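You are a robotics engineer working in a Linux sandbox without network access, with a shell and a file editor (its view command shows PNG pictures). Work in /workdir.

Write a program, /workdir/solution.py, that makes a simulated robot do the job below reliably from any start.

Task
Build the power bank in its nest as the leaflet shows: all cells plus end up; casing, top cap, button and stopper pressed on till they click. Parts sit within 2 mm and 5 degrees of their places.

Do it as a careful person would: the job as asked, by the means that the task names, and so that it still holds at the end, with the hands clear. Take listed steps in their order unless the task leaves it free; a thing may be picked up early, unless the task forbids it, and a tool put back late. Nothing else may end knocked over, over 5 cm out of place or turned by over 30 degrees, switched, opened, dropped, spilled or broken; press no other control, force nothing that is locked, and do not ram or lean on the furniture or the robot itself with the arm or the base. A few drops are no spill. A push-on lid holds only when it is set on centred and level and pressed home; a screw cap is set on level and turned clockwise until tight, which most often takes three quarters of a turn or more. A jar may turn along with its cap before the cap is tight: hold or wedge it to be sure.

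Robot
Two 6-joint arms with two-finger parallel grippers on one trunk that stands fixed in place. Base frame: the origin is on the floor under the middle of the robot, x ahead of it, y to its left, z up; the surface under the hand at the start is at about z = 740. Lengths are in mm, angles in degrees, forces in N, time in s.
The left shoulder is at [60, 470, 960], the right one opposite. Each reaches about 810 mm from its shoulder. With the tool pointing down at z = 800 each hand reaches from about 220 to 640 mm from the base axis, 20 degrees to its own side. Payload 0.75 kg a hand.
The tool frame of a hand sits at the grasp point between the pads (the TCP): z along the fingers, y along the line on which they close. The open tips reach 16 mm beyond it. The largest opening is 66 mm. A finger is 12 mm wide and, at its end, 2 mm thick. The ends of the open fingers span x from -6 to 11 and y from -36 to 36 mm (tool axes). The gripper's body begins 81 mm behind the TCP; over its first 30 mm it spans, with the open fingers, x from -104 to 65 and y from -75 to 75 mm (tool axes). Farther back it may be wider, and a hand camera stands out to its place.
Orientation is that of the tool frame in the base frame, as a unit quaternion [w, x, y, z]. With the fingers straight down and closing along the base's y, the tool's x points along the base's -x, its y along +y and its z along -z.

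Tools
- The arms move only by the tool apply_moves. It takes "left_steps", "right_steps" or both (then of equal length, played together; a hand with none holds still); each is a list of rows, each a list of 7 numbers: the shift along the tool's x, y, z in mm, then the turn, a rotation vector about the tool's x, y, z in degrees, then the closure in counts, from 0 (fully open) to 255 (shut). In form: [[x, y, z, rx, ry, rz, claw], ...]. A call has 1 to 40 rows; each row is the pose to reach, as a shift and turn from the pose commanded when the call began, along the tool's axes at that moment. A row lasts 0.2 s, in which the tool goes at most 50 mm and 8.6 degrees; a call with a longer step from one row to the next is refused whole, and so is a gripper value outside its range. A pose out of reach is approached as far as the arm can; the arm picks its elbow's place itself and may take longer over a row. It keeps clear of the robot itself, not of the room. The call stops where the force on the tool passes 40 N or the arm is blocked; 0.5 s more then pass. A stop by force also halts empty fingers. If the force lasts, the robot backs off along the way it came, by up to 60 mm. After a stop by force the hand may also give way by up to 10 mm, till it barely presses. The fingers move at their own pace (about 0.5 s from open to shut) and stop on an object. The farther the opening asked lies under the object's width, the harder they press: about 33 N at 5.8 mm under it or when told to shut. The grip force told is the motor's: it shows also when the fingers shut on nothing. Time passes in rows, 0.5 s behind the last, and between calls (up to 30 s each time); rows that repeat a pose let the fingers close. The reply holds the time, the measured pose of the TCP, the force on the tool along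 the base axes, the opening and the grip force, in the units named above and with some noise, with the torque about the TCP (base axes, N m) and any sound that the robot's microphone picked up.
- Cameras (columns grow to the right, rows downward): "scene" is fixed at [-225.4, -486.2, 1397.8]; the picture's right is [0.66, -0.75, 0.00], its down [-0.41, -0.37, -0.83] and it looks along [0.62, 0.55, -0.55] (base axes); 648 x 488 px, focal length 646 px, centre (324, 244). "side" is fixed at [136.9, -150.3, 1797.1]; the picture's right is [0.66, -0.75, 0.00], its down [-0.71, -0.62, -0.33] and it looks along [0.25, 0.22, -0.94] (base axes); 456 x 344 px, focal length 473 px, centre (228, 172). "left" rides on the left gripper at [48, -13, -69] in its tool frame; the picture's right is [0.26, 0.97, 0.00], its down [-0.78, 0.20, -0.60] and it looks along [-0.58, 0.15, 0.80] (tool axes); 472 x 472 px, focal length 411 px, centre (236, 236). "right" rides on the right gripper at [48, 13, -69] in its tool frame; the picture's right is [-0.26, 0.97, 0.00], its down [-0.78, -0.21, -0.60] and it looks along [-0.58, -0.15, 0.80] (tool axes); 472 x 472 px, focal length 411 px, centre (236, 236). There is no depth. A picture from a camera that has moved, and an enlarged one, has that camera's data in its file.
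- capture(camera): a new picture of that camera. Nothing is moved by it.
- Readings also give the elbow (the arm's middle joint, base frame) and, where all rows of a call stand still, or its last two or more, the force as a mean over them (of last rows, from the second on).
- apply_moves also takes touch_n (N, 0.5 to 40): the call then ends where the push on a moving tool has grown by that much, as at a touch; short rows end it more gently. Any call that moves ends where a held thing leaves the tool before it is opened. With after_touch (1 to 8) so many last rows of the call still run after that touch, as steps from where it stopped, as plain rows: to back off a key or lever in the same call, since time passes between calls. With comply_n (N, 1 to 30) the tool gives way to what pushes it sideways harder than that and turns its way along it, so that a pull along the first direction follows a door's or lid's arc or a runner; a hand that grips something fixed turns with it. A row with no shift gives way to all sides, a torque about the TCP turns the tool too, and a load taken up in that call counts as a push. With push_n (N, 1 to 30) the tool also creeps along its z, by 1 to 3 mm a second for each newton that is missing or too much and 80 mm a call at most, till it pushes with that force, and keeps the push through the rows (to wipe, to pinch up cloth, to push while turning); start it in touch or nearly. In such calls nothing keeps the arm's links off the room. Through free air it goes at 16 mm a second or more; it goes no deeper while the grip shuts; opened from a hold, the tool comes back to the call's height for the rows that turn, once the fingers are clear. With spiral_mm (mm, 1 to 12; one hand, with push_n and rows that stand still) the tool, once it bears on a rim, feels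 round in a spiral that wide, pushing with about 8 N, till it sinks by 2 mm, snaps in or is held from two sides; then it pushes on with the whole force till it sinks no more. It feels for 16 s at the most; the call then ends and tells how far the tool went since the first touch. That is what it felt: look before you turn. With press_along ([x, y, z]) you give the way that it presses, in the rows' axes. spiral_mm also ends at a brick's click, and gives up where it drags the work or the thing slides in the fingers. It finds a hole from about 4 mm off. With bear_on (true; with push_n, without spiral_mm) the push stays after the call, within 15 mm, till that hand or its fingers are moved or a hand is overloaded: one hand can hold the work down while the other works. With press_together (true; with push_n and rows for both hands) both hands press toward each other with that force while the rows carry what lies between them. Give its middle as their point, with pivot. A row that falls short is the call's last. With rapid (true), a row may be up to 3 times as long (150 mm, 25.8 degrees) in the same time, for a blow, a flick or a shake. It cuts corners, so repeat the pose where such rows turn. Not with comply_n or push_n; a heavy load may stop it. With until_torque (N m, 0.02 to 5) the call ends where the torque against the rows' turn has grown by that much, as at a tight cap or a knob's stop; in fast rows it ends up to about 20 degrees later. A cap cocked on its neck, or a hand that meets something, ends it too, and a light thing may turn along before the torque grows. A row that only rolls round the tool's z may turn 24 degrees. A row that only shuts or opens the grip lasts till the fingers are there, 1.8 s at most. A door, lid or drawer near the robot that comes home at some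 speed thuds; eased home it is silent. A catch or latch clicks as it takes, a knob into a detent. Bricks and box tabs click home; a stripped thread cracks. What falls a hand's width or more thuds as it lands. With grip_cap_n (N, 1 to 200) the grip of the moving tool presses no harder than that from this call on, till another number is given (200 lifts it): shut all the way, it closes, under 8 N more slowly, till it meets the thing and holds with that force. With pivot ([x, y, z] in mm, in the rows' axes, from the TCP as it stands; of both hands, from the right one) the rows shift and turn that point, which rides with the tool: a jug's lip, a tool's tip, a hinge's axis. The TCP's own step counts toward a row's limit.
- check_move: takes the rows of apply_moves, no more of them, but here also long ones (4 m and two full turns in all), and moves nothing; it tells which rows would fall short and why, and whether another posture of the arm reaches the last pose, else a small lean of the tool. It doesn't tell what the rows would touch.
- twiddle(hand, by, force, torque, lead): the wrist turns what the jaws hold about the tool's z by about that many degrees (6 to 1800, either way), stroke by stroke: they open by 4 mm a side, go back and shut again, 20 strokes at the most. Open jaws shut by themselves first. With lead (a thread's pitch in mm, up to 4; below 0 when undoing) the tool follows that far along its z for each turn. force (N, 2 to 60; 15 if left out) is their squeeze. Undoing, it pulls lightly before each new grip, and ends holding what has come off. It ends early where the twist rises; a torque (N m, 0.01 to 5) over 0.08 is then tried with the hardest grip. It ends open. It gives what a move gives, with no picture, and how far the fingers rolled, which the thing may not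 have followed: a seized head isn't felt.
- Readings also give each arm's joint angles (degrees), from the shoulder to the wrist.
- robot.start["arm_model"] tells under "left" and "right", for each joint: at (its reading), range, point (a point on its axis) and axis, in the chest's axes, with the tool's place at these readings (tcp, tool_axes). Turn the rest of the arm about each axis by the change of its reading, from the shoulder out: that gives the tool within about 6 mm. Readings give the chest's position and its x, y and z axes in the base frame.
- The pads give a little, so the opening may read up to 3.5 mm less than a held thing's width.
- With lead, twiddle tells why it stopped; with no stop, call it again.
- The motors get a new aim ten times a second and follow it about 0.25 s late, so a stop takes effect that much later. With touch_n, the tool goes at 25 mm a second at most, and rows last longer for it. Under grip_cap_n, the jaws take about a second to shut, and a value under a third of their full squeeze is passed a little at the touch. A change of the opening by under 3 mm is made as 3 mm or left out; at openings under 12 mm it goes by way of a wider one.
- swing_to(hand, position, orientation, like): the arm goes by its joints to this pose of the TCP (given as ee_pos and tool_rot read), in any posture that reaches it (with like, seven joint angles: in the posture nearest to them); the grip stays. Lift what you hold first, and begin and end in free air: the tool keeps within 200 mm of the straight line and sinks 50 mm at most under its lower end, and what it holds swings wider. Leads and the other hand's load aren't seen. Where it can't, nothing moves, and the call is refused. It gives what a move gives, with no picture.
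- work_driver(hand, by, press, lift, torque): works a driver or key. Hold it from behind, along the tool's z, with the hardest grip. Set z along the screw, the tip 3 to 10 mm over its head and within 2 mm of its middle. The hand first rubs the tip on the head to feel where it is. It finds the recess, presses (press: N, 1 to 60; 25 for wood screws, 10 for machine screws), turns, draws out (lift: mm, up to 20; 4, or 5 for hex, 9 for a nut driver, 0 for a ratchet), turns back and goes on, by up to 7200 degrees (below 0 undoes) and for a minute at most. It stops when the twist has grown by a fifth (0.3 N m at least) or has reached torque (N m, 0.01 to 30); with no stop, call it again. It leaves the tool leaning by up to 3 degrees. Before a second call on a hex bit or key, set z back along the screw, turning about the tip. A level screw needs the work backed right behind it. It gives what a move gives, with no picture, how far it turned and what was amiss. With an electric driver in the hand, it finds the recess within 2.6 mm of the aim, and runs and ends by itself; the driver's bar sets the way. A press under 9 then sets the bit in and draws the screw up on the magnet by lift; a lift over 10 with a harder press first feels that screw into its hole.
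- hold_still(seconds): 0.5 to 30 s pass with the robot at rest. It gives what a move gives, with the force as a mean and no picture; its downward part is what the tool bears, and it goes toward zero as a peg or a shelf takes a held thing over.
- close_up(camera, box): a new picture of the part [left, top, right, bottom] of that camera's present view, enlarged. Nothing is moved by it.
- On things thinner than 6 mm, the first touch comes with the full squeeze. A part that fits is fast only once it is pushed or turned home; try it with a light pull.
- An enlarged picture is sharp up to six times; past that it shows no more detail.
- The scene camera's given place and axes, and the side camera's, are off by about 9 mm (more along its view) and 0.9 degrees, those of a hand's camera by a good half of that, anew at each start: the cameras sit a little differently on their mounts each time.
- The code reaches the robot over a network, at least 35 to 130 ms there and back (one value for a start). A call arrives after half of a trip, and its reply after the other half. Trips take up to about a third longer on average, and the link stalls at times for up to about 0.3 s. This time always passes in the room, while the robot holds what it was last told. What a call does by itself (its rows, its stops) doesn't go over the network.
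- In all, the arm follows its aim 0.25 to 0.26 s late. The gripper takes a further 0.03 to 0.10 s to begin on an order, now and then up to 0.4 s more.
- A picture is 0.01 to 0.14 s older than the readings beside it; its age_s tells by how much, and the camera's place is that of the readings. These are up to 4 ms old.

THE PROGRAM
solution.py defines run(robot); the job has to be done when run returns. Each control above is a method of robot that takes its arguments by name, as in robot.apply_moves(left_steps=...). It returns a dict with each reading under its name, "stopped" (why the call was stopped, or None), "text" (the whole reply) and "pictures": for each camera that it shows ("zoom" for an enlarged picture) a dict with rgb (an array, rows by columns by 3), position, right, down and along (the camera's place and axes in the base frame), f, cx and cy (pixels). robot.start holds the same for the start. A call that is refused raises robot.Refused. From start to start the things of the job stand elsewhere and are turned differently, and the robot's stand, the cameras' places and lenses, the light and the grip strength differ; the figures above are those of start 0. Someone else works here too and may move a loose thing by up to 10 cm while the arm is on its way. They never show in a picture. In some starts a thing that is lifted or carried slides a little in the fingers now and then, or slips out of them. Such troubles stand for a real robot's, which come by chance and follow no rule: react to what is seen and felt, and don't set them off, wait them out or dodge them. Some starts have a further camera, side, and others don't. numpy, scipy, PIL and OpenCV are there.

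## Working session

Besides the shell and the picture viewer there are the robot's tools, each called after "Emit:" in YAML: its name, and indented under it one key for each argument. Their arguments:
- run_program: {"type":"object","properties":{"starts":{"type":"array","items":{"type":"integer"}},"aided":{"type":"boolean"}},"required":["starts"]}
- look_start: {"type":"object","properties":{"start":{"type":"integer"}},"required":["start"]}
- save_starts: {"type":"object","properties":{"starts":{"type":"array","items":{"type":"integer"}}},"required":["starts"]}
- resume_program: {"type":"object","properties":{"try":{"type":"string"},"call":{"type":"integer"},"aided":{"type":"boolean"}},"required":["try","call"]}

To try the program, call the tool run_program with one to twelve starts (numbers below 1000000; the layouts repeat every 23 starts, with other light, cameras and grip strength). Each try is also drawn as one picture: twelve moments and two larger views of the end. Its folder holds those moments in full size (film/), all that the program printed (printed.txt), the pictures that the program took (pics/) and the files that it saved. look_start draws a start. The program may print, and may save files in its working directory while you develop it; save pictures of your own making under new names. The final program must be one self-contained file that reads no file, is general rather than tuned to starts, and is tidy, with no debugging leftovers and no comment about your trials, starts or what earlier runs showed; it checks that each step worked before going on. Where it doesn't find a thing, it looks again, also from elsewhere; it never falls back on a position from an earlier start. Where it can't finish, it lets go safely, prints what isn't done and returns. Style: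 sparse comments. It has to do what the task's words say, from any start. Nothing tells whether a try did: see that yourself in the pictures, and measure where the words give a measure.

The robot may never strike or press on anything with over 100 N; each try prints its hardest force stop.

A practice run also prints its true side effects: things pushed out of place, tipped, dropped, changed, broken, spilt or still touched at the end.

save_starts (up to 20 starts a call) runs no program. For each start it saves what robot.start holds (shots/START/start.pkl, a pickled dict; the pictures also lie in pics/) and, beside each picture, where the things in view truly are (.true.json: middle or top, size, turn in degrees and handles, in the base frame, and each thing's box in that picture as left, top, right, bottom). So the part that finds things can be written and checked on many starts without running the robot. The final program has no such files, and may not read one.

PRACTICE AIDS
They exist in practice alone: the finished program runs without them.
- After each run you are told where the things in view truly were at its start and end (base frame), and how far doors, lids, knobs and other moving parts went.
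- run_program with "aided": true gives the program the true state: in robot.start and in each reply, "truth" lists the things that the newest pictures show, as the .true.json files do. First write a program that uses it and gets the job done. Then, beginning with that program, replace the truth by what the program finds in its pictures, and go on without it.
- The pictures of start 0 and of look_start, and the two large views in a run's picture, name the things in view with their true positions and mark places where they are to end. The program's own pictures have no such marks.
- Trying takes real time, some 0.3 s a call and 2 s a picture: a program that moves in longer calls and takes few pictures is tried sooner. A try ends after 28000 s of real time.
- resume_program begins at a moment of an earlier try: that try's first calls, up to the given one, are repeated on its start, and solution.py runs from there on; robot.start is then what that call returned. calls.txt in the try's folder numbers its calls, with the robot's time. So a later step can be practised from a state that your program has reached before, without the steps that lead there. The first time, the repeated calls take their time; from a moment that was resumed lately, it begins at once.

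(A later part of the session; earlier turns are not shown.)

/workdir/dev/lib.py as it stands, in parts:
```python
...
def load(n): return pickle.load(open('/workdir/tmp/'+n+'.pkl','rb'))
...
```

```bash
cd /workdir; cat src/j_rig.py src/f_arm.py; cat dev/guard.py dev/hooks.py
```

```text
# ---------------------------------------------------------------- moving the arms

def between(A, B, pace):
    """Poses along the straight line from A to B, at most pace mm apart."""
    d = gap(B, A)
    share = np.linspace(0, 1, int(max(norm(d[:3]), 6 * norm(d[3:])) / pace) + 2)[1:, None]
    return pose(A[:3, 3] + share * d[:3], rot(share * d[3:]) @ A[:3, :3])


def reachable(arm, T):
    """T, drawn toward the shoulder as far as the arm needs."""
    wrist = T[..., :3, 3] - HAND * T[..., :3, 2] - arm.stand()[:3, 3]
    level = wrist * (1, 1, 0)
    most = np.sqrt((REACH + 4) ** 2 - wrist[..., 2] ** 2)
    return shifted(T, -unit(level) * np.maximum(norm(level) - most, 0)[..., None])


def hand_points(arm):
    """Points on the hand and on its load, in the tool frame."""
    points = [opened(FINGER_ENDS[::3], max(arm.width, arm.opening)), opened(FINGER_ROOTS, arm.width), HAND_BODY]
    if arm.load:
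        points.append(apply(arm.grasp, box_points(*zip(arm.load.mesh.lo, arm.load.mesh.hi), 15)))
    return np.concatenate(points)


def ways_along(q0, path):
    """The way each joint goes in each row of a path; one that hardly moves rests, one that pauses keeps its way."""
    steps = np.diff(np.r_[[q0], path], axis=0)
    ways = np.sign(steps) * (np.abs(steps) > 0.004) * (np.abs(steps).sum(0) > 0.07)
    for k in range(1, len(ways)):
        ways[k] = np.where(ways[k], ways[k], ways[k - 1])
    return ways


# How far a move typically misses: as a whole, and joint by joint.
TOOL_JITTER, JOINT_JITTER = spread(0.52, 0.13), np.diag([0.03, 0.1, 0.08, 0.04, 0.05, 0.04]) ** 2
JOINT_SETS = np.array(list(itertools.product((0, 1), repeat=6))[1:])


class Rig:
    def __init__(self, robot):
        self.robot = robot
        self.arms = [Arm(name, robot.start) for name in ('left', 'right')]
        self.clicks = 0

    def take(self, reply):
        self.clicks += 'snap' in reply['text'] or 'click' in reply['text']
        for arm in self.arms:
            arm.read(reply)
        return reply

    def anchor(self, arm):
        """Rows count from the commanded pose, which is unknown at first and after a stop; a swing sets it."""
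        aim = arm.lead(arm.q, 0)
        T = chain(arm.shoulder, aim)[0]
        try:
            self.take(self.robot.swing_to(hand=arm.name, position=T[:3, 3].tolist(), like=arm.angles,
                                          orientation=np.roll(Rotation.from_matrix(T[:3, :3]).as_quat(), 1).tolist()))
            arm.aim, arm.aim_known = aim, True
        except self.robot.Refused:
            pass

    def send(self, aims, **options):
        """Plays joint aims, given row by row for one or both arms."""
        if not all(np.isfinite(rows).all() for rows in aims.values()):
            raise Trouble('out of reach')
        aims = {arm: within_limits(arm.aim, rows) for arm, rows in aims.items()}
        count = max(map(len, aims.values()))
        for first in range(0, count, 40):
            part = {arm: rows[np.minimum(np.arange(first, min(first + 40, count)), len(rows) - 1)] for arm, rows in aims.items()}
            steps = {arm.name + '_steps': arm.rows(rows).tolist() for arm, rows in part.items()}
            stopped = self.take(self.robot.apply_moves(**steps, **options))['stopped']
            for arm, rows in part.items():
                arm.aim = arm.q if stopped else rows[-1]
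                arm.aim_known &= not stopped
            if stopped:
                raise Trouble('the arm was stopped: %s' % stopped)

    def follow(self, paths, wait=0, free=True):
        """Takes the arms along joint paths, after taking up their slack; in free air this also teaches how large that is."""
        if not all(np.isfinite(path).all() for path in paths.values()):
            raise Trouble('out of reach')
        aims, sure = {}, {}
        for arm, path in paths.items():
            ways = ways_along(arm.q, path)
            sure[arm] = ways[-1] * (np.abs(path[-1] - np.r_[[arm.q], path][max(len(path) - 2, 0)]) > 0.4)
            aims[arm] = np.r_[[arm.lead(arm.q, 0.8 * ways[0])], arm.lead(path, ways)[[*range(len(path)), *[-1] * wait]]]
        self.send(aims)
        for arm in paths:
            if free and arm.aim_known:
                arm.learn(sure[arm])

    def line(self, arm, T, pace=12, wait=0, free=True):
        self.follow({arm: arm.joints(reachable(arm, between(arm.tool(), T, pace)))}, wait, free)

    def grip(self, arm, opening, **options):
        arm.opening = np.clip(opening, 0, 66)
        self.send({arm: arm.lead(arm.q, 0)[None]}, **options)

    def shot(self, arm, X=None):
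        """A picture by the arm's camera, enlarged to show the points X if they are given."""
        if X is None:
            return Shot(self.take(self.robot.capture(camera=arm.name))['pictures'][arm.name], arm)
        u = arm.camera.pixels(apply(inv(arm.tool() @ arm.lens()), X))
        side = int(np.clip(np.ptp(u, axis=0).max() + 20, 90, arm.camera.size.min()))
        corner = np.clip((u.min(0) + u.max(0) - side) / 2, 0, arm.camera.size - side).astype(int)
        reply = self.take(self.robot.close_up(camera=arm.name, box=[*corner.tolist(), *(corner + side).tolist()]))
        return Shot(reply['pictures']['zoom'], arm)

    def steer(self, arm, goal, points, tolerance, tries, axes=np.eye(3)):
        """Corrects the tool till the points it carries are that near, along the axes, to where they would be at the goal."""
        extra = np.zeros(6)
        for attempt in range(tries + 1):
            off = ((apply(goal, points) - apply(arm.tool(), points)) @ axes / tolerance).ravel()
            if np.abs(off).max() < 1 + attempt / tries / 2:
                return True
            if attempt == tries:
                return False
            J = ((axes / tolerance).T @ arm.motion(arm.q, points)).reshape(-1, 6)
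            T, pivots, hinges = chain(np.zeros(3), arm.q)
            inverse = np.linalg.pinv(twists(pivots, hinges, T[:3, 3]))
            # Every joint that moves adds its jitter, so only those are used that are worth it.
            some = J * JOINT_SETS[:, None]
            steps = np.linalg.solve(np.swapaxes(some, 1, 2) @ some + np.eye(6), (off @ some)[..., None])[..., 0]
            jitter = np.sum(some @ (inverse @ TOOL_JITTER @ inverse.T + JOINT_JITTER) * some, (1, 2))
            step, before = steps[np.argmin(np.sum((off - steps @ J.T) ** 2, 1) + jitter)], arm.q
            way = np.sign(step)
            extra *= extra * way > 0
            self.send({arm: (arm.lead(arm.q + step, way) + extra)[None]})
            extra = (extra + 0.08 * way) * ((arm.q - before) * way < 0.3 * np.abs(step))

    def dip(self, arm, point, depth):
        """Lowers a point that the tool carries by the shoulder alone, which the other joints' jitter does not disturb."""
        turn = -depth / arm.motion(arm.q, point[None])[0, 2, 1]
        self.follow({arm: arm.q + np.linspace(0, turn, int(depth / 2.5) + 2)[1:, None] * SHOULDER}, free=False)

    def bear(self, arm, T, point, force):
        """Makes a point on the tool push straight down with that force."""
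        self.send({arm: np.linspace(arm.aim, arm.pushing(T, point, -force * EZ), 4)[[1, 2, 3, 3]]})

    def rub(self, arm, T, point, force, sideways):
        """Bears down on a point and pushes it sideways, once all round."""
        forces = np.roll(circle(2 * sideways, -force, n=8), int(2 * sideways), 0)
        self.send({arm: arm.pushing(T, point, np.r_[forces, forces[:1], [-force * EZ]])})

    def course(self, arm, goal, room):
        """Joint angles row by row to the goal: up, across and down, as low as the room allows."""
        ends = [arm.tool(), arm.tool(goal)]
        points, ways = hand_points(arm), []
        for T, q in zip(ends, (arm.q, goal)):
            inward = unit((arm.shoulder - T[:3, 3]) * (1, 1, 0))
            ways.append([(0, q[None])])
            for rise, back in itertools.product((20, 40, 70, 110, 170), (0, 50, 130)):
                up = shifted(T, min(rise, 40) * EZ)
                steps = np.r_[between(T, up, 20), between(up, shifted(T, rise * EZ + back * inward), 35)[int(rise <= 40 and not back):]]
                steps = arm.joints(reachable(arm, steps))
                if np.all((steps > LOWER_LIMIT) & (steps < UPPER_LIMIT)):
                    ways[-1].append((rise + back, np.r_[[q], steps]))
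        best = -np.inf, None
        for (_, out), (_, home) in sorted(itertools.product(*ways), key=lambda pair: pair[0][0] + pair[1][0]):
            path = np.r_[out, subdivided(out[-1], [home[-1]], 42), home[::-1][1:]]
            T = arm.tool(np.linspace(path[:-1], path[1:], 4, axis=1)[:, :3].reshape(-1, 6))
            T = np.r_[T, ends[1:]]
            gone = np.r_[0, np.cumsum(norm(np.diff(T[:, :3, 3], axis=0)))]
            clear = room.over(room.wide, T, points)
            spare = (clear - np.minimum(32, np.minimum(clear[0] + 0.7 * gone, clear[-1] + 0.7 * (gone[-1] - gone)))).min()
            if spare > best[0]:
                best = spare, path[1:]
            if spare > -2:
                break
        if best[0] < -22:
            raise Trouble('no way for the arm')
        return best[1]


def twists(points, axes, X):
    """Columns: the nudge of a body at X per degree of turn about each axis."""
    return np.swapaxes(np.concatenate([np.cross(axes, X[..., None, :] - points) * np.pi / 180, axes], -1), -1, -2)


ERROR_SIZES = np.repeat((2.0, 5.0, 0.5, 6.0, 0.7), (6, 3, 3, 3, 3))
CLAW_WIDTHS, CLAW_COUNTS = (0, 12.1, 18.9, 27.1, 35, 49.9, 66), (255, 210, 180, 150, 120, 60, 0)
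# A joint rests off its aim by its sag, and by its slack in the direction it went; both grow with the hand's lever (m).
SAG, SAG_BY_LEVER = np.array([(0, 0.1, -0.25, 0, -0.11, 0), (0, -3.2, 0, -3.6, -3.2, 0)])
SLACK, SLACK_BY_LEVER = np.array([(0.16, 0.55, 0.38, 0.17, 0.2, 0.21), (0, 1.3, 0, 0, 0, 0)])
STIFFNESS = np.radians([172, 255, 227, 58, 110, 12]) * 1000  # N mm a degree
SHOULDER = np.eye(6)[1]


class Arm:
    """One arm: its readings, its aim, and the errors that lie between the readings and the truth."""

    def __init__(self, name, start):
        self.name, self.side = name, 1 if name == 'left' else -1
        self.shoulder = np.array([60.0, 470.0 * self.side, 960.0])
        self.error = np.zeros(18)  # joint offsets, nudge of the shoulder, nudge of the camera on its mount
        self.doubt, self.balance = np.diag(ERROR_SIZES ** 2), np.ones(3)
        self.read(start)
        self.aim, self.aim_known, self.opening = self.q.copy(), False, self.width
        self.sag, self.slack = SAG.copy(), SLACK.copy()
        self.load = self.grasp = None  # the thing held, and its pose in the tool frame
        self.camera = View(start['pictures'][name])
        self.mount = inv(chain(self.shoulder, self.q)[0]) @ self.camera.T

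    def read(self, reply):
        if self.name + '_tool_rot' not in reply:
            return
        w, x, y, z = reply[self.name + '_tool_rot']
        told = pose(reply[self.name + '_ee_pos'], Rotation.from_quat([x, y, z, w]).as_matrix())
        q = np.array(reply[self.name + '_joint angles'])[[0, 1, 3, 4, 5, 6]] * np.where([1, 0, 0, 1, 0, 1], -self.side, 1)
        T, points, axes = chain(self.shoulder, q)
        J = twists(points, axes, T[:3, 3])
        weighted = J.T / np.repeat((0.08, 0.05), 3) ** 2
        self.q = q + np.linalg.solve(weighted @ J + np.eye(6) / 0.04 ** 2, weighted @ gap(told, T))
        self.width, self.angles = reply[self.name + '_grip_width'], list(reply[self.name + '_joint angles'])
        self.squeeze = reply[self.name + '_gripper_force']

    def stand(self):
        return pose(self.shoulder + self.error[6:9], rot(self.error[9:12]))

    def tool(self, q=None):
        return self.stand() @ chain(np.zeros(3), (self.q if q is None else q) + self.error[:6])[0]

    def lens(self):
        return self.mount @ pose(self.error[12:15], rot(self.error[15:]))

    def joints(self, T):
        return solve_joints(np.zeros(3), inv(self.stand()) @ T) - self.error[:6]

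    def sway(self, q, X):
        """How the camera's errors nudge a body at X that is fixed to it: (..., 6, 18)."""
        T, points, axes = chain(np.zeros(3), q + self.error[:6])
        B = self.stand()
        camera = B @ T @ self.lens()
        eye, shift = np.swapaxes(camera[..., :3, :3], -1, -2), np.broadcast_to(np.eye(6, 3), X.shape[:-1] + (6, 3))
        return np.concatenate([twists(apply(B, points), axes @ B[:3, :3].T, X), shift,
                               twists(B[:3, 3], np.broadcast_to(np.eye(3), eye.shape), X),
                               shift @ camera[..., :3, :3], twists(camera[..., None, :3, 3], eye, X)], -1)

    def fingers(self):
        return [(mesh, self.tool() @ pose((0, side * self.width / 2, 0))) for side, mesh in FINGERS.items()]

    def motion(self, q, points):
        """How points that the tool carries move per degree of each joint: (points, 3, 6)."""
        _, pivots, hinges = chain(np.zeros(3), q + self.error[:6])
        X = apply(self.tool(q), points)
        return twists(apply(self.stand(), pivots), np.broadcast_to(hinges, (len(X), 6, 3)), X)[:, :3]

    def lead(self, q, way):
        """The aim that takes each joint to q going that way (-1 or 1), or lets it rest there (0)."""
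        T, points, axes = chain(np.zeros(3), q)
        lever = -np.degrees(twists(points, axes, (points[..., 3, :] + T[..., :3, 3]) / 2)[..., 2, :]) / 1000
        return q + self.sag + SAG_BY_LEVER * lever + way * (self.slack + SLACK_BY_LEVER * lever)

    def pushing(self, T, point, force):
        """The aim that lies just so far past the tool pose T that a point on the tool pushes with that force."""
        q = self.joints(T)
        return self.lead(q, 0.5 * SHOULDER * force.any()) + np.degrees(force @ self.motion(q, point[None])[0]) / STIFFNESS

    def learn(self, way):
        miss = 0.06 * np.clip(self.aim - self.lead(self.q, way), -0.5, 0.5)
        self.sag, self.slack = self.sag + miss * np.abs(way), self.slack + miss * way

    def rows(self, aims):
        D = inv(chain(self.shoulder, self.aim)[0]) @ chain(self.shoulder, aims)[0]
        return np.c_[D[:, :3, 3], rotvec(D[:, :3, :3]), np.full(len(D), np.interp(self.opening, CLAW_WIDTHS, CLAW_COUNTS))]


def subdivided(q0, stops, pace):
    """Joint angles row by row through the stops, at most pace mm (and a sixth as many degrees) a row."""
    path = []
    for q in stops:
        T = chain(np.zeros(3), np.linspace(q0, q, 9))[0]
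        D = inv(T[:-1]) @ T[1:]
        size = max(8 * norm(D[:, :3, 3]).max(), 48 * norm(rotvec(D[:, :3, :3])).max(), 5 * np.abs(q - q0).max())
        path += list(np.linspace(q0, q, int(size / pace) + 2)[1:])
        q0 = q


def within_limits(q0, aims):
    """The aims, with more put in where a step is too long for one row."""
    rows = []
    for q in aims:
        D = inv(chain(np.zeros(3), q0)[0]) @ chain(np.zeros(3), q)[0]
        count = int(max(norm(D[:3, 3]) / 48, norm(rotvec(D[:3, :3])) / 8.3)) + 1
        rows += list(np.linspace(q0, q, count + 1)[1:])
        q0 = q
    return np.array(rows)
import signal,os,threading,time as _time
def _guard(limit):
    def boom(*a): raise KeyboardInterrupt('watchdog')
    try: signal.signal(signal.SIGALRM,boom); signal.alarm(int(limit))
    except ValueError: print('no alarm')
    t=threading.Timer(limit+40,lambda:os._exit(3)); t.daemon=True; t.start()


# ------------------------------------------------ dev hooks
import pickle,time,sys,traceback,os,re,resource
np.set_printoptions(precision=2,suppress=True,linewidth=200)
_LOG=open('log.txt','w',buffering=1); _N=[0]; _TRUTH={}; _PIC=[0]; _T0=time.time(); _JOB=[None]; _SIM=[0]
_KIND={'bottom cap':'bottom cap','green contact plate':'green plate','black cell holder':'black holder','round cell':'cell','orange cell holder':'orange holder','red contact plate':'red plate','control board':'board','outer casing':'casing','top cap':'top cap','power button':'button','dust stopper':'stopper'}
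def say(*a): print('[%d]'%_N[0],*a,file=_LOG)
class Spy:
    def __init__(s,r): s._r=r; s.start=r.start; s.Refused=r.Refused
    def __getattr__(s,name):
        f=getattr(s._r,name)
        def g(**kw):
            if os.path.exists('/workdir/STOP') or os.path.exists('STOP'): raise KeyboardInterrupt('stop file')
            try: r=f(**kw)
            finally: _N[0]+=1
            _SIM[0]=r.get('time',_SIM[0])
            if name in('capture','close_up'):
                _TRUTH['now']=r.get('truth',[])
                if re.search('sound|click|thud',r['text']): say('PICTEXT',r['text'][-200:])
            else:
                h=[k[:-6] for k in kw if k.endswith('_steps')] or [kw.get('hand','left')]; o={k:v for k,v in kw.items() if not k.endswith('_steps') and name!='swing_to'}
                extra=[l for l in r['text'].split('\n') if not re.match(r'(time|left_|right_|chest|stops so far|(left|right) joints allow)',l) and l.strip()]
                for a in h[:1]:
                    print('   %d t%.0f %s n%d'%(_N[0],r['time'],a[0],len(kw.get(a+'_steps',[]))),r[a+'_ee_pos'],'F',r[a+'_contact_force'],'w',r[a+'_grip_width'],r[a+'_gripper_force'],o or '',*(['EXTRA',' | '.join(extra)] if extra else []),file=_LOG)
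            return r
        return g
def truth_of(kind,X):
    c=[t for t in _TRUTH.get('now',[]) if _KIND.get(t['name'],t['name'])==kind]
    t=min(c,key=lambda t:norm(np.subtract(t['centre'],X)),default=None)
    return t and 'TRUE %s yaw %g tilt %g'%([int(c) for c in t['centre']],t['yaw'],t['tilt']) or ''
def told(T,mesh):
    return '%s yaw %.1f tilt %.1f'%(apply(T,(mesh.lo+mesh.hi)/2).round(1),np.degrees(np.arctan2(T[1,0],T[0,0])),angle(T[:3,2],EZ))
def _wrap(cls,name,before=None,after=None):
    f=getattr(cls,name)
    def g(self,*a,**k):
        if before: before(self,*a,**k)
        r=f(self,*a,**k)
        if after: after(self,r,*a,**k)
        return r
    setattr(cls,name,g)
def _fit(tag,t,f): say(tag,t.kind,'s%.2f n%d'%(f.score,f.points),'moved',gap(f.T,t.T).round(1),told(f.T,t.mesh),truth_of(t.kind,t.middle()))
_wrap(Table,'locate',after=lambda s,f,t,*a,**k:_fit('locate',t,f))
_wrap(Fitting,'fit_group',after=lambda s,r,things,shots,cov:say('stack',len(things),things[-1].kind,len(shots),'s%.2f n%d'%(r[0].score,r[0].points),gap(r[0].T,r[1]).round(1)))
_wrap(Fitting,'look',after=lambda s,r:say('LOOK',s.thing.kind,'h',s.height().round(1),'off',(s.axes.T@(apply(s.arm.tool(),s.points())-apply(s.tool_at(0),s.points())).T)[:2,[0,-1]].round(1).tolist()))
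_wrap(Fitting,'seen',after=lambda s,off:say('SEEN',s.thing.kind,'z',off[:,2].round(1),'xy',(off@s.axes)[[0,-1],:2].round(1).tolist(),truth_of(s.thing.kind,s.thing.middle())))
_wrap(Fitting,'enter',after=lambda s,r:say('ENTERED',s.thing.kind,s.gate.height,s.height().round(1),'low %.1f'%s.lowest()))
_wrap(Fitting,'lower',after=lambda s,r:say('LOWERED',s.thing.kind,s.height().round(1)))
_wrap(Fitting,'press',after=lambda s,r,*a:say('PRESSED',s.thing.kind,s.clicked()))
_wrap(Fitting,'settle',before=lambda s,off:say('SETTLE',s.thing.kind))
_wrap(Fitting,'run',after=lambda s,r:say('BUILT',s.thing.kind,len(s.job.built),'sim %.0f real %.0f cpu %.0f mem %d'%(_SIM[0],time.time()-_T0,time.process_time(),resource.getrusage(0).ru_maxrss/1024)))
_wrap(Rig,'dip',before=lambda s,*a:say('DIP'))
_wrap(Table,'examine',after=lambda s,r,t:(t.kind in(*SMALL,'casing') or t.kind=='cell' and t.T[2,2]<.95) and say('EXAMINED',t.kind,told(t.T,t.mesh),truth_of(t.kind,t.middle())))
_wrap(Table,'check_poles',after=lambda s,r,t,sh:t.kind=='cell' and say('poles',r))
_wrap(Table,'take_stock',after=lambda s,r,sh:say('STOCK',len(s.loose),'; '.join('%s %s %.0f'%(t.kind,t.middle().round().astype(int),angle(t.T[:3,2],EZ)) for t in s.loose)))
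_wrap(Table,'audit',after=lambda s,r:say('AUDIT',len(s.built)))
_wrap(Builder,'pick',before=lambda s,l:say('PICK',l.thing.kind,l.arm.name,'cost %.1f'%l.cost,'last' if l.last else 'ASIDE %s'%l.end[:3,3].round(),'at',apply(l.grasp.T,TIP).round(1),'z',l.grasp.T[:3,2].round(2),l.opening,l.release))
_wrap(Builder,'abandon',before=lambda s,a:say('ABANDON'))
_wrap(Builder,'put_down',before=lambda s,l:say('PUT',l.thing.kind))
class _P(pickle.Pickler):
    def persistent_id(s,o):
        if isinstance(o,type) and globals().get(o.__name__) is o: return('c',o.__name__)
        if isinstance(o,Spy): return('r',)
        if isinstance(o,Mesh): return('m',next(k for k,v in SHAPES.items() if v is o))
        if isinstance(o,Step): return('s',STEPS.index(o))
        if isinstance(o,np.ndarray) and o.ndim==3 and o.size>2e5: return('z',)
def save(job):
    import gzip; os.makedirs('st',exist_ok=True)
    with gzip.open('st/%04d.pkl'%_N[0],'wb',1) as f: _P(f).dump(job)
def restore(robot,path):
    import gzip
    class U(pickle.Unpickler):
        def persistent_load(s,p): return {'c':lambda:globals()[p[1]],'r':lambda:robot,'m':lambda:SHAPES[p[1]],'s':lambda:STEPS[p[1]],'z':lambda:None}[p[0]]()
    job=_JOB[0]=U(gzip.open(path)).load(); _N[0]=int(path[-8:-4])
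    if robot: job.rig.take(robot.start)
    for t in job.built: t.T=job.seat(t.step)
    return job
_advance=Builder.advance
def advance(self):
    save(self)
    try: _advance(self)
    except Exception as e:
        say('TROUBLE',repr(e),'in',[f.name for f in traceback.extract_tb(e.__traceback__) if f.name not in('g','advance')][-4:])
        if not isinstance(e,Trouble): say('BUG',traceback.format_exc())
        _N.append(0)
        if len(_N)>MAXTROUBLE or not isinstance(e,Trouble) and len(_N)>3: raise KeyboardInterrupt('too many troubles')
        raise
Builder.advance=advance; MAXTROUBLE=12
def _keep(self,s,arm,X=None):
    os.makedirs('shots',exist_ok=True); job=_JOB[0]
    pickle.dump(dict(rgb=cv2.imencode('.png',s.rgb)[1],f=s.f,centre=s.centre,T=s.T,arm=arm.name,balance=s.balance,fingers=[[T for m,T in a.fingers()] for a in self.arms],truth=_TRUTH.get('now'),
        things=[(t.kind,t.T) for t in job.loose+job.built+job.furniture],load=[(a.load.kind,a.tool()@a.grasp) for a in self.arms if a.load]),open('shots/%04d.pkl'%_N[0],'wb'))
_wrap(Rig,'shot',after=_keep)
_wrap(Builder,'__init__',after=lambda s,r,robot:_JOB.__setitem__(0,s))
_run=run
def run(robot):
    _guard(LIMIT); robot=Spy(robot)
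    try:
        if robot.start['time']>0:
            job=restore(robot,next(p for p in open('/workdir/dev/RESUME').read().split() if '_'+os.getcwd().split('_')[-1]+'/' in p)); job.build(); job.finish(); print(job.doubts,[s.kind for s in job.steps_left()])
        else: _run(robot)
    except KeyboardInterrupt as e: print('aborted',e)
    say('END',len(_JOB[0].built),'sim %.0f real %.0f'%(_SIM[0],time.time()-_T0))
LIMIT=2700
```

```bash
cd /workdir; sleep 240; grep "^[0-9]" tmp/simall.txt | sort -n | cut -c1-520
```

```text
0 botpL(3) greeL(3) blarL(3) cellL(3) cellL(3) cellR(3) cellR(3) cellR(4) orarL(3) redeR(3) boadR(3) casgL*(6) casgL(3) toppR*(5) toppL(3) butnL(3) storR(3) | calls 388 sim 676 pics 168 cpu 21
1 storL*(7) botpL(3) greeL(3) blarL(4) cellL(3) cellR(4) cellR(4) cellR(3) cellR(3) orarL(3) redeR(5) boadR(5) casgL*(5) casgL(3) toppL(5) butnL(3) storL(3) | calls 403 sim 669 pics 167 cpu 11
2 botpL(3) greeL(3) blarL(3) cellL(3) cellR(4) cellR(3) cellR(3) cellR(3) orarL(3) redeR(4) boadR(5) casgL*(11) casgL*(6) casgL(3) toppL(3) butnR(3) storL(7) | calls 382 sim 691 pics 167 cpu 12
3 botpL(3) greeL(3) blarL(3) cellL(3) cellR(4) cellR(3) cellR(3) cellR(3) orarL(4) redeR(4) boadR(4) casgL*(6) casgL(3) toppR(4) butnR(3) storR*(7) storL(3) | calls 392 sim 695 pics 167 cpu 13
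4 butnL*(7) botpL(3) greeL(3) blarL(3) cellL(3) cellL(3) cellR(3) cellR(4) cellR(4) orarL(3) redeR(5) boadR(5) casgL*(8) casgL(3) toppR(4) butnL(3) storR*(7) storL(3) | calls 398 sim 716 pics 174 cpu 13
5 storL*(7) botpL(3) greeL(3) blarL(3) cellL(3) cellR(4) cellR(4) cellR(3) cellR(3) orarL(3) redeR(5) boadR(5) casgL*(6) casgL(3) toppR(4) butnR*(9) butnR(3) storL(3) | calls 401 sim 716 pics 175 cpu 12
6 botpL(5) greeL(4) blarL(5) cellL(3) cellL(4) cellR(4) cellR(3) cellR(4) orarL(4) redeR(5) boadR(5) casgL*(6) casgL(3) toppR*(8) toppL(4) butnR(3) storL(4) | calls 383 sim 678 pics 169 cpu 15
7 botpL(3) greeL(3) blarL(3) cellL(3) cellL(3) cellR(4) cellR(3) cellR*(7) cellR(3) orarL(3) redeR(5) boadL(4) casgL*(13) casgL(3) toppR*(6) toppL(3) butnL(3) storL(7) | calls 420 sim 754 pics 170 cpu 24
8 cellR*(9) cellR*(5) storR*(14) botpL(4) greeL(3) blarL(5) cellR(3) cellR(3) cellR(3) cellR(3) !Lost('the cell is not where it was')['adv', 'advance', 'choose', 'lose'] ABORT | calls 215 sim 409 pics 96 cpu 25
9 botpL(4) greeL(3) blarR(4) cellR(3) cellR(3) cellR(3) cellR(3) cellR(3) orarL(4) redeR(3) boadR(3) casgL*(16) casgL*(6) casgR(3) toppR(3) butnR(3) storR(3) | calls 377 sim 684 pics 167 cpu 11
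10 botpL(3) greeL(3) blarL(3) cellL(3) cellL(4) cellR(4) cellR(3) cellR(3) orarL(3) redeR(5) boadR(5) casgL*(11) casgL*(6) casgL(3) toppL(3) butnL(3) storL(7) | calls 374 sim 686 pics 165 cpu 12
11 butnL*(7) botpL(3) greeL(3) blarL(3) cellL(3) cellL(3) cellR(3) cellR(3) cellR(3) orarL(3) redeR(4) boadR(5) casgL*(9) casgL(3) toppL*(5) toppL(3) butnL(3) storL(3) | calls 398 sim 700 pics 171 cpu 16
12 botpL(3) greeL(3) blarL(4) cellL(3) cellL(3) cellL(4) cellR(4) cellR(4) orarL(4) redeR*(8) redeL(4) boadR*(8) boadL(4) casgL*(6) casgL(3) toppR*(6) toppL(3) butnL(3) storL(3) | calls 400 sim 704 pics 173 cpu 30
13 botpL(4) greeL(3) blarL(5) cellR(3) cellR(3) cellR(3) cellR(3) cellR(4) orarR(3) redeR(3) boadR(3) casgL(3) toppR*(5) toppR(3) butnR(3) storR(3) | calls 376 sim 652 pics 161 cpu 14
14 storL*(11) botpR(3) greeL(4) blarL(5) cellL(3) cellR(3) cellR(3) cellR*(7) cellR(3) cellR*(7) cellR(3) orarL(3) redeR(3) boadR(3) casgL*(6) casgR(3) toppR(3) butnR(3) storL(3) | calls 421 sim 721 pics 179 cpu 23
15 storL*(11) cellL*(5) botpL(4) greeL(3) blarL(3) cellL(3) cellL(3) cellL(3) cellR*(5) cellL(3) cellR*(5) cellL(3) orarL(3) redeR*(10) redeL(4) boadL(4) casgL*(8) casgL(3) toppL(3) butnR(5) storL(4) | calls 461 sim 843 pics 188 cpu 41
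16 butnR*(7) botpL(4) greeL(4) blarL(4) cellL(3) cellR(3) cellR(3) cellR(3) cellR(3) orarL(4) redeR(3) boadR(3) casgL*(7) casgL(3) toppL(3) butnR(3) storL(3) | calls 403 sim 690 pics 169 cpu 11
17 botpL(3) greeL(3) blarL(3) cellL(3) cellR*(5) cellL(3) cellR(5) cellR(4) cellR(4) orarL(3) redeR(8) boadL(5) casgL*(6) casgL(3) toppL(3) butnL*(10) butnL(3) storR*(10) storL(3) | calls 442 sim 801 pics 179 cpu 28
18 butnR*(7) botpL(4) greeL(3) blarL(6) cellL(3) cellR(3) cellR(3) cellR(3) cellR(3) orarR(4) redeR(3) boadR(3) casgL*(6) casgR(3) toppR(3) butnR(3) storR(3) | calls 381 sim 667 pics 169 cpu 10
19 botpL(3) greeL(3) blarL(3) cellL(3) cellL(3) cellL(3) cellR(4) cellR(4) orarL(4) redeR*(8) redeL(4) boadL(7) casgL*(6) casgL(3) toppR*(6) toppL(3) butnL(3) storL(4) | calls 435 sim 796 pics 171 cpu 25
20 orarR*(6) cellR*(5) botpL*(7) botpR(4) greeL*(9) greeR(5) !Lost('the black holder is not where it was')['adv', 'advance', 'choose', 'lose'] ABORT | calls 117 sim 225 pics 56 cpu 19
21 botpL(3) greeL(3) blarL(3) cellL(3) cellL(3) cellL(3) cellR(3) cellR(3) orarL(3) redeR(5) boadL(4) casgL*(12) casgL*(6) casgL(3) toppR(5) butnL(3) storL(10) | calls 378 sim 700 pics 165 cpu 12
22 botpL(3) greeL(3) blarL(3) cellL(3) cellL(3) cellR(3) cellR(3) cellR(3) orarL(4) redeR(5) boadR(5) casgL*(7) casgL(3) toppR(5) butnR(3) storL(3) | calls 350 sim 640 pics 161 cpu 9
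```

```bash
cd /workdir; cat dev/lib.py | head -60; ls shots/8 shots/8/pics shots/20/pics | head -40; python3 - <<'E'
import json
for s in (8,20):
    import glob
    f=sorted(glob.glob(f'shots/{s}/pics/*scene*.true.json'))[0]
    d=json.load(open(f))
    for t in d if isinstance(d,list) else d['things']: print(s,t['name'],t.get('centre'),t.get('yaw'),t.get('tilt'))
E
```

```text
import glob,pickle,time,sys,os,json
for _f in sorted(glob.glob('/workdir/src/*.py')): exec(compile(open(_f).read(),_f,'exec'))
np.set_printoptions(precision=2,suppress=True,linewidth=200)
def load(n): return pickle.load(open('/workdir/tmp/'+n+'.pkl','rb'))
def overlay(view,bodies,others=(),sc=2,g=0.6,crop=True,pad=15,size=None):
    X,u,n,st=visible_edges(view,list(bodies),list(others),1500)
    im=np.ascontiguousarray(view.rgb[...,::-1]); im=(255*(im/255.)**g).astype(np.uint8)
    lo=np.zeros(2,int)
    if crop and len(u):
        lo=np.maximum(u.min(0)-pad,0).astype(int); hi=np.minimum(u.max(0)+pad,view.size).astype(int); im=im[lo[1]:hi[1],lo[0]:hi[0]]
    if size: sc=size/max(im.shape[:2])
    im=cv2.resize(im,None,fx=sc,fy=sc,interpolation=cv2.INTER_CUBIC)
    if len(u):
        o,s=edge_candidates(view,u,n,st,3); ok=(s*np.exp(-.5*(o/.8)**2)).max(1)>.3
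        for p,k in zip((u-lo)*sc,ok):
            x,y=int(p[0]),int(p[1]); im[max(y-1,0):y+1,max(x-1,0):x+1]=(0,255,0) if k else (0,0,255)
    return im
def label(im,t): cv2.putText(im,t,(3,12),0,.45,(0,255,255),1); return im
def sheet(ims,cols,out='/workdir/tmp/m1.png'):
    rows=[]
    for i in range(0,len(ims),cols):
        r=ims[i:i+cols]; h=max(a.shape[0] for a in r)
        rows.append(np.hstack([np.pad(a,((0,h-a.shape[0]+2),(0,2),(0,0))) for a in r]))
    w=max(a.shape[1] for a in rows)
    cv2.imwrite(out,np.vstack([np.pad(a,((0,0),(0,w-a.shape[1]),(0,0))) for a in rows]))
def rectify(view,T,z,xr,yr,s,grid=5,g=0.6):
    u=(np.arange(xr[0]*s,xr[1]*s)+.5)/s; v=(np.arange(yr[1]*s,yr[0]*s,-1)-.5)/s
    X=apply(T,np.stack(np.broadcast_arrays(u[None],v[:,None],z),-1))
    q=(view.project(X)-.5).astype(np.float32)
    im=cv2.remap(np.ascontiguousarray(view.rgb[...,::-1]),q[...,0],q[...,1],cv2.INTER_CUBIC); im=(255*(im/255.)**g).astype(np.uint8); o=im.copy()
    for a in range(int(np.ceil(xr[0]/grid))*grid,int(xr[1]),grid):
        x=int((a-xr[0])*s); cv2.line(o,(x,0),(x,9999),(0,0,255),1); [cv2.putText(k,str(a),(x+1,10),0,.35,(255,0,0),1) for k in(im,o)]
    for a in range(int(np.ceil(yr[0]/grid))*grid,int(yr[1]),grid):
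        x=int((yr[1]-a)*s); cv2.line(o,(0,x),(9999,x),(0,0,255),1); [cv2.putText(k,str(a),(0,x-1),0,.35,(255,0,0),1) for k in(im,o)]
    return cv2.addWeighted(im,.75,o,.25,0)
I4=np.eye(4)
def survey(s):
    f=glob.glob('/workdir/runs/01[678]_start%d/survey.pkl'%s)[0]
    st,P,L=pickle.load(open(f,'rb'))
    for p in P: p['pic']['rgb']=cv2.imdecode(p['pic']['rgb'],1)
    return st,P
def shots_of(s):
    st,P=survey(s); A=[Arm(n,st) for n in('left','right')]; S=[]
    for p in P:
        k=int(p['arm']=='right'); A[k].q=p['q'][k]; A[k].width=p['w']; S.append(Shot(p['pic'],A[k])); S[-1].tag=p['tag']
    T={}
    for p in P:
        for t in p['truth']: T[(t['name'],tuple(t['centre']))]=t
    return A,S,list(T.values())
KIND={'bottom cap':'bottom cap','green contact plate':'green plate','black cell holder':'black holder','round cell':'cell','orange cell holder':'orange holder','red contact plate':'red plate','control board':'board','outer casing':'casing','top cap':'top cap','power button':'button','dust stopper':'stopper'}
def calibrated(s,verbose=False):
    A,S,T=shots_of(s)
    F=[(sh,sight_nest(sh)) for sh in S[:12]]; F=[x for x in F if x[1]]
    nest=Thing('nest',levelled(max(F,key=lambda x:x[1].score)[1].T,750))
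    G=[Sighting(sh,nest,f) for sh,f in F]; anch={nest:(nest.T,spread((100,100,.2),(.05,.05,20)))}
    calibrate(A,G,anch); sc=[]
    for sh in S[12:]:
        sh.place(); f=sight_nest(sh,nest); sc.append(f.score if f else 0)
        if f: G.append(Sighting(sh,nest,f)); calibrate(A,G,anch)
    for sh in S: sh.place()
shots/20/pics:
000_left.json
000_left.png
000_left.true.json
000_right.json
000_right.png
000_right.true.json
000_scene.json
000_scene.png
000_scene.true.json
000_side.json
000_side.png
000_side.true.json

shots/8:
pics
start.pkl

shots/8/pics:
000_left.json
000_left.png
000_left.true.json
000_right.json
000_right.png
000_right.true.json
000_scene.json
000_scene.png
000_scene.true.json
000_side.json
000_side.png
000_side.true.json
8 bottom cap [485.0, 199.0, 751.0] 95.0 0
8 green contact plate [386.0, 221.0, 754.0] -90.0 0
8 black cell holder [412.0, 97.0, 749.0] -78.0 3
8 round cell [557.0, -81.0, 749.0] -90.0 90
8 round cell [552.0, -123.0, 778.0] -74.0 0
8 round cell [578.0, -220.0, 778.0] -87.0 0
8 round cell [732.0, -272.0, 772.0] 114.0 0
8 round cell [332.0, -330.0, 778.0] 157.0 0
8 orange cell holder [397.0, -35.0, 748.0] -141.0 0
8 red contact plate [514.0, -224.0, 754.0] -87.0 0
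8 control board [458.0, -227.0, 758.0] -87.0 0
8 outer casing [634.0, 295.0, 758.0] -14.0 89
8 top cap [384.0, -282.0, 751.0] 91.0 0
8 dust stopper [582.0, -43.0, 746.0] 73.0 180
8 cell mat [456.0, -227.0, 750.0] -87.0 0
8 narrow parts mat [447.0, 221.0, 746.0] -90.0 0
20 bottom cap [348.0, 273.0, 751.0] 84.0 0
20 green contact plate [421.0, 226.0, 754.0] -89.0 0
20 black cell holder [627.0, -39.0, 746.0] 108.0 0
20 round cell [514.0, 91.0, 772.0] 95.0 0
20 round cell [613.0, -217.0, 778.0] -86.0 0
20 round cell [677.0, -258.0, 749.0] 92.0 90
20 round cell [618.0, -297.0, 778.0] -86.0 0
20 round cell [614.0, -455.0, 772.0] 118.0 0
20 orange cell holder [411.0, 10.0, 748.0] 74.0 0
20 red contact plate [552.0, -262.0, 754.0] -86.0 0
20 control board [496.0, -265.0, 758.0] -86.0 0
20 outer casing [560.0, 187.0, 760.0] -125.0 90
20 top cap [487.0, -396.0, 749.0] 78.0 4
20 power button [558.0, -361.0, 752.0] 8.0 0
20 dust stopper [369.0, -99.0, 746.0] -146.0 0
20 cell mat [494.0, -265.0, 750.0] -86.0 0
```

```bash
cd /workdir; cat src/c_parts.py src/e_kin.py; sed -n 60,100p dev/lib.py
```

```text
# ---------------------------------------------------------------- the parts
# Each part's origin is the middle of its underside, with x along its length.

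CORNERS = list(itertools.product((-1, 1), repeat=2))
PITCH = 20.45


def nest_shape():
    faces = block(155.5, 63.5, -10, -4, 'base', radius=5) + block(117.4, 38.8, -4, 0, 'white')
    for sx, sy in CORNERS:
        faces += loft([circle(7.1, z, sx * 71, sy * 25, 16) for z in (-4, -3.3)], 'silver')
        faces += block(17.1, 3, 0, 8.7, 'white', sx * 50.15, sy * 17.9) + block(3, 15.4, 0, 8.7, 'white', sx * 57.2, sy * 8.7)
    for sx, paint in ((1, 'green'), (-1, 'yellow')):
        faces += patch(outline(44.3, 8.3, -3.9, 0, sx * 30, -25.9), paint)
    return faces


def bottom_shape():
    return loft([outline(*loop) for loop in (
        (109, 27.6, 0, 3), (110, 28.6, 0.5, 3.5), (110, 28.6, 4, 3.5), (106.8, 25, 4, 1.5), (106.8, 25, 11, 1.5),
        (104.4, 22.6, 11, 0.1), (104.4, 22.6, 4, 0.1))], 'black')


def green_shape():
    faces = block(103.45, 21.66, 0, 1.6, 'pcb')
    for k in range(-2, 3):
        faces += loft([circle(12.9, z, k * PITCH) for z in (1.6, 2.4)], 'silver')
    return faces


def bored(length, width, height, bore, paint):
    faces = loft([outline(length, width, z) for z in (0, height)], paint, ends=False)
    for k in range(-2, 3):
        x = k * PITCH
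        x0, x1 = -length / 2 if k == -2 else x - PITCH / 2, length / 2 if k == 2 else x + PITCH / 2
        faces += loft([square_round(x0, x1, width, height, x), circle(bore, height, x), circle(bore, 0, x),
                       square_round(x0, x1, width, 0, x)], paint, ends=False)
    return faces


def cell_shape():
    body = loft([circle(d, z, n=32) for d, z in ((15, 0), (18, 1.5), (18, 62.9), (15, 64.4))], 'purple')
    return (body + patch(circle(14, -0.05)[::-1], 'silver') + patch(circle(14.95, 64.45), 'white')
            + loft([circle(7.9, z) for z in (64.4, 65)], 'silver'))


def orange_shape():
    faces = bored(103.2, 21.7, 8.85, 19.6, 'orange')
    faces += loft([outline(*loop) for loop in ((103.2, 21.7, 8.85), (103.2, 21.7, 10.25), (96.9, 11.6, 10.25),
                                               (96.9, 11.6, 8.85), (103.2, 21.7, 8.85))], 'orange', ends=False)
    for sx, sy in CORNERS:
        faces += block(7.5, 1.1, 10.25, 15, 'orange', sx * 47.85, sy * 10.3)
        faces += block(1.1, 7.2, 10.25, 15, 'orange', sx * 51.05, sy * 7.25)
    return faces


def board_shape():
    return (block(99.6, 18.3, 0, 1.3, 'blue') + block(13.8, 6.35, 1.3, 10.7, 'silver', -28)
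            + patch(outline(12, 4.55, 10.75, 0, -28), 'hole') + block(9, 3.8, 1.3, 10.6, 'silver', -2, radius=1.85)
            + block(10, 10, 1.3, 6.2, 'ink', 13, radius=2) + block(6, 6, 1.3, 5, 'silver', 32)
            + loft([circle(3.5, z, 32, n=12) for z in (5, 11)], 'hole'))


def casing_shape():
    loops = [outline(110, 28.4, z, 2, steps=2) for z in (0, 82)] + [outline(107.85, 26.25, z, 0.9, steps=2) for z in (82, 0)]
    return loft(loops + loops[:1], 'grey', ends=False)


def top_shape():
    faces = loft([outline(*loop) for loop in ((106.9, 24.9, 0, 1.5), (106.9, 24.9, 5.2, 1.5), (110.5, 29, 5.2, 3.5),
                                              (110.5, 29, 9.5, 3.5), (109.5, 28, 10, 3))], 'black')
    for x, length, width, radius in ((-28, 14.7, 7.4, 1), (32, 8.75, 8.75, 1), (-2, 10.8, 5.1, 2.5)):
        faces += loft([outline(length, width, 10.05, radius, x),
                       outline(length - 2.8, width - 2.8, 10.05, max(radius - 1.4, 0.05), x)], 'silver', ends=False)
    for x in (9, 13, 17, 21):
        faces += patch(circle(2, 10.05, x, n=8), 'silver')
    return faces


def button_shape():
    return loft([circle(d, z) for d, z in ((3.2, 0), (5.75, 1.3), (5.75, 4.85), (11.8, 4.85), (12.8, 5.35), (12.8, 11.5),
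                                           (11.8, 12))], 'green')


def stopper_shape():
    return (loft([outline(9.2, 1.7, 0), outline(11.8, 4.3, 1.3), outline(11.8, 4.3, 5.2)], 'yellow')
            + loft([outline(*loop) for loop in ((16.1, 9.1, 5.2, 2.5), (17.1, 10.1, 5.7, 3), (17.1, 10.1, 11.5, 3),
                                                (16.1, 9.1, 12, 2.5))], 'yellow'))


def cell_mat_shape():
    faces = block(205, 290, 0, 6, 'white', radius=6)
    for k in range(-2, 3):
        faces += loft([outline(size, size, z, 0, 40 * k, 122) for size, z in ((26, 6), (26, 20), (21, 20), (21, 6))], 'white')
    return faces + block(20, 13, 6, 11, 'white', -35, -114) + block(13, 13, 6, 11, 'white', 35, -114)


def leaflet_shape():
    return loft([outline(440, 193, 0, 0, 0, 86.5), outline(440, 10, 265, 0, 0, 130)], 'white')


# Cuts through a finger in the tool frame: z, the span in x, and its inner and outer face from the pad.
FINGER_SECTIONS = np.array([(-57, -17, 24, 6, 25), (-50, -25, 32, 5.6, 25), (-40, -24, 32, 4.8, 24.5),
                            (-33, -19.5, 24, 4.2, 23), (-27, -16.4, 18, 3.7, 21), (16, -1.5, 8.6, 0, 1.2)])


def finger_shape(side):
    return loft([outline(x1 - x0, outer - inner, z, 0, (x0 + x1) / 2, side * (outer + inner) / 2)
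                 for z, x0, x1, inner, outer in FINGER_SECTIONS], 'finger')


SHAPES = {name: Mesh(faces) for name, faces in {
    'nest': nest_shape(), 'bottom cap': bottom_shape(), 'green plate': green_shape(),
    'black holder': bored(103.4, 21.7, 12, 20, 'black'), 'cell': cell_shape(), 'orange holder': orange_shape(),
    'red plate': block(99.35, 18, 0, 1.6, 'red') + patch(outline(90, 5.3, 1.7), 'silver'), 'board': board_shape(),
    'casing': casing_shape(), 'top cap': top_shape(), 'stopper': stopper_shape(), 'button': button_shape(),
    'cell mat': cell_mat_shape(), 'narrow mat': block(150, 290, 0, 6, 'white', radius=6), 'leaflet': leaflet_shape(),
    'box': block(154, 110, 0, 95, 'white', 0, 45), 'riser': block(84, 8, -7, -0.5, 'white'),
}.items()}
FINGERS = {side: Mesh(finger_shape(side)) for side in (-1, 1)}

UPRIGHT, OVER, ON_SIDE = np.eye(3), about(0, 180), about(0, 90)
HALF_TURN = about(2, 180)


class Kind:
    """A kind of part: its colour, the ways it can lie (with how likely each is), and what turns leave it the same."""

    def __init__(self, colour, rests=(), twins=(HALF_TURN,), count=1, is_round=False):
        self.colour, self.rests, self.count, self.is_round = colour, [(UPRIGHT, 1.0), *rests], count, is_round
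        self.twins = [UPRIGHT, *twins]


KINDS = {
    'bottom cap': Kind('black'), 'green plate': Kind('green'), 'black holder': Kind('black'),
    'cell': Kind('purple', [(ON_SIDE, 1.0), (about(0, 45), 0.9)], (), 5, True),
    'orange holder': Kind('orange'), 'red plate': Kind('red'), 'board': Kind('blue', twins=()),
    'casing': Kind('grey', [(ON_SIDE, 1.0)], (HALF_TURN, OVER, OVER @ HALF_TURN)), 'top cap': Kind('black', twins=()),
    'stopper': Kind('yellow', [(OVER, 1.0), (ON_SIDE, 0.95), (about(0, 62), 0.95)]),
    'button': Kind('green', [(OVER, 1.0), (ON_SIDE, 0.95), (about(0, 55), 0.95)], (), 1, True),
}
PLATES, SMALL = ('green plate', 'red plate', 'board'), ('button', 'stopper')

# ---------------------------------------------------------------- arm kinematics

UPPER, UPPER_LEAN, FOREARM, HAND = 305.9, 11.25, 300.0, 199.7
FLANGE = np.array([[0.0, 0, 1], [0, 1, 0], [-1, 0, 0]])
LOWER_LIMIT = np.array([-100.0, -60, 8, -170, 12, -171])
UPPER_LIMIT = np.array([100.0, 68.5, 165, 170, 122, 171])


def chain(shoulder, q):
    """Tool pose, and a point and the axis of each joint, for joint angles q (..., 6)."""
    q = np.moveaxis(np.asarray(q, float), -1, 0)
    base = about(2, q[0])
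    elbow = shoulder + UPPER * (base @ about(1, q[1] + UPPER_LEAN))[..., 2]
    fore = base @ about(1, q[1] + q[2] - 90)
    wrist = elbow + FOREARM * fore[..., 0]
    rolled = fore @ about(0, q[3])
    R = rolled @ about(1, q[4]) @ about(0, q[5]) @ FLANGE
    points = np.stack(np.broadcast_arrays(shoulder, shoulder, elbow, wrist, wrist, wrist), -2)
    axes = np.stack([base[..., 2], base[..., 1], base[..., 1], fore[..., 0], rolled[..., 1], R[..., 2]], -2)
    return pose(wrist + HAND * R[..., 2], R), points, axes


def solve_joints(shoulder, T):
    """Joint angles for tool poses T (..., 4, 4), elbow up; nan where the arm is too short."""
    w = T[..., :3, 3] - HAND * T[..., :3, 2] - shoulder
    r = norm(w)
    with np.errstate(invalid='ignore'):
        lift = np.degrees(np.arccos((UPPER ** 2 + r ** 2 - FOREARM ** 2) / (2 * UPPER * r)))
        bend = np.degrees(np.arccos((r ** 2 - UPPER ** 2 - FOREARM ** 2) / (2 * UPPER * FOREARM)))
    q0 = np.degrees(np.arctan2(w[..., 1], w[..., 0]))
    q1 = np.degrees(np.arccos(w[..., 2] / r)) - lift - UPPER_LEAN
    q2 = bend + UPPER_LEAN
    M = np.swapaxes(about(2, q0) @ about(1, q1 + q2 - 90), -1, -2) @ T[..., :3, :3] @ FLANGE.T
    wrist = np.degrees([np.arctan2(M[..., 1, 0], -M[..., 2, 0]), np.arccos(np.clip(M[..., 0, 0], -1, 1)),
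                        np.arctan2(M[..., 0, 1], M[..., 0, 2])])
    return np.stack([q0, q1, q2, *wrist], -1)

    for sh in S: sh.place()
    if verbose: print(s,'nest',nest.T[:2,3],'sc',np.array(sc),'misfit',np.array([g.misfit for g in G]).round(0))
    return A,S,T,nest,G,anch
def cached(s):
    f='/workdir/tmp/cal%d.pkl'%s
    A,S,T=shots_of(s)
    if not os.path.exists(f):
        A2,_,_,nest,G,anch=calibrated(s); pickle.dump(([(a.error,a.doubt) for a in A2],nest.T,nest.cov),open(f,'wb'))
    E,NT,NC=pickle.load(open(f,'rb'))
    for a,e in zip(A,E): a.error,a.doubt=e
    for sh in S: sh.place()
    return A,S,T,Thing('nest',NT,NC)
def layout(s):
    A,S,T,nest=cached(s)
    D=[Thing(k,X) for k,X in pickle.load(open('/workdir/tmp/det%d.pkl'%s,'rb'))]
    F=[d for d in D if d.kind not in KINDS]; L=[d for d in D if d.kind in KINDS]
    for p in L:
        t=min([t for t in T if KIND.get(t['name'])==p.kind],key=lambda t:norm(p.middle()-t['centre']))
        if p.kind in('button','stopper'): p.T=resting(p.mesh,about(2,t['yaw'])@about(0,t['tilt']),*p.middle()[:2],t['foot_top_z'][0])
        if p.kind=='casing':
            p.T=max((p.T@centred(p.mesh)@pose(R=R)@inv(centred(p.mesh)) for R in KINDS['casing'].twins),key=lambda X:-X[2,1]+X[2,2]+about(2,t['yaw'])[:,0]@X[:3,0])
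        if p.kind in('green plate','red plate','board'): p.T=levelled(p.T,753); F.append(Thing('riser',p.T))
    return A,S,T,nest,F,L
def rec(run,call):
    d=pickle.load(open(glob.glob('/workdir/runs/%s*/shots/%04d.pkl'%(run,call))[0],'rb'))
    v=Shot.__new__(Shot); v.rgb=cv2.imdecode(d['rgb'],1); v.f,v.centre,v.T=d['f'],d['centre'],d['T']; v.size=np.array(v.rgb.shape[1::-1]); v.soft=cv2.GaussianBlur(v.rgb.astype(np.float32),(0,0),0.7)
    F=[(m,T) for a in d['fingers'] for m,T in zip(FINGERS.values(),a)]; v.fingers=lambda:F; v.d=d; v.masks={}; v.balance=np.ones(3,np.float32)
    v.all=[(k,T) for k,T in d['things']+d['load']]
    v.near=lambda kind,X=None:min((T for k,T in v.all if k==kind),key=lambda T:norm(T[:3,3]-(X if X is not None else [T2 for k2,T2 in v.all if k2=='nest'][0][:3,3])))
    v.others=lambda T0:[(SHAPES[k],T) for k,T in v.all if T is not T0 and k not in('leaflet','box','narrow mat','riser') and norm(T[:3,3]-T0[:3,3])<130]
    return v
def wire(view,bodies,others,box,sc,g=.55):
    """magnified crop with thin model edges"""
    X,u,n,st=visible_edges(view,list(bodies),list(others),6000)
    x0,y0,x1,y1=map(int,box); im=np.ascontiguousarray(view.rgb[max(y0,0):y1,max(x0,0):x1,::-1]); im=cv2.resize((255*(im/255.)**g).astype(np.uint8),None,fx=sc,fy=sc,interpolation=cv2.INTER_CUBIC)
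    for p in (u-(max(x0,0),max(y0,0)))*sc: cv2.circle(im,(int(p[0]),int(p[1])),1,(0,0,255),-1)
    return im
```

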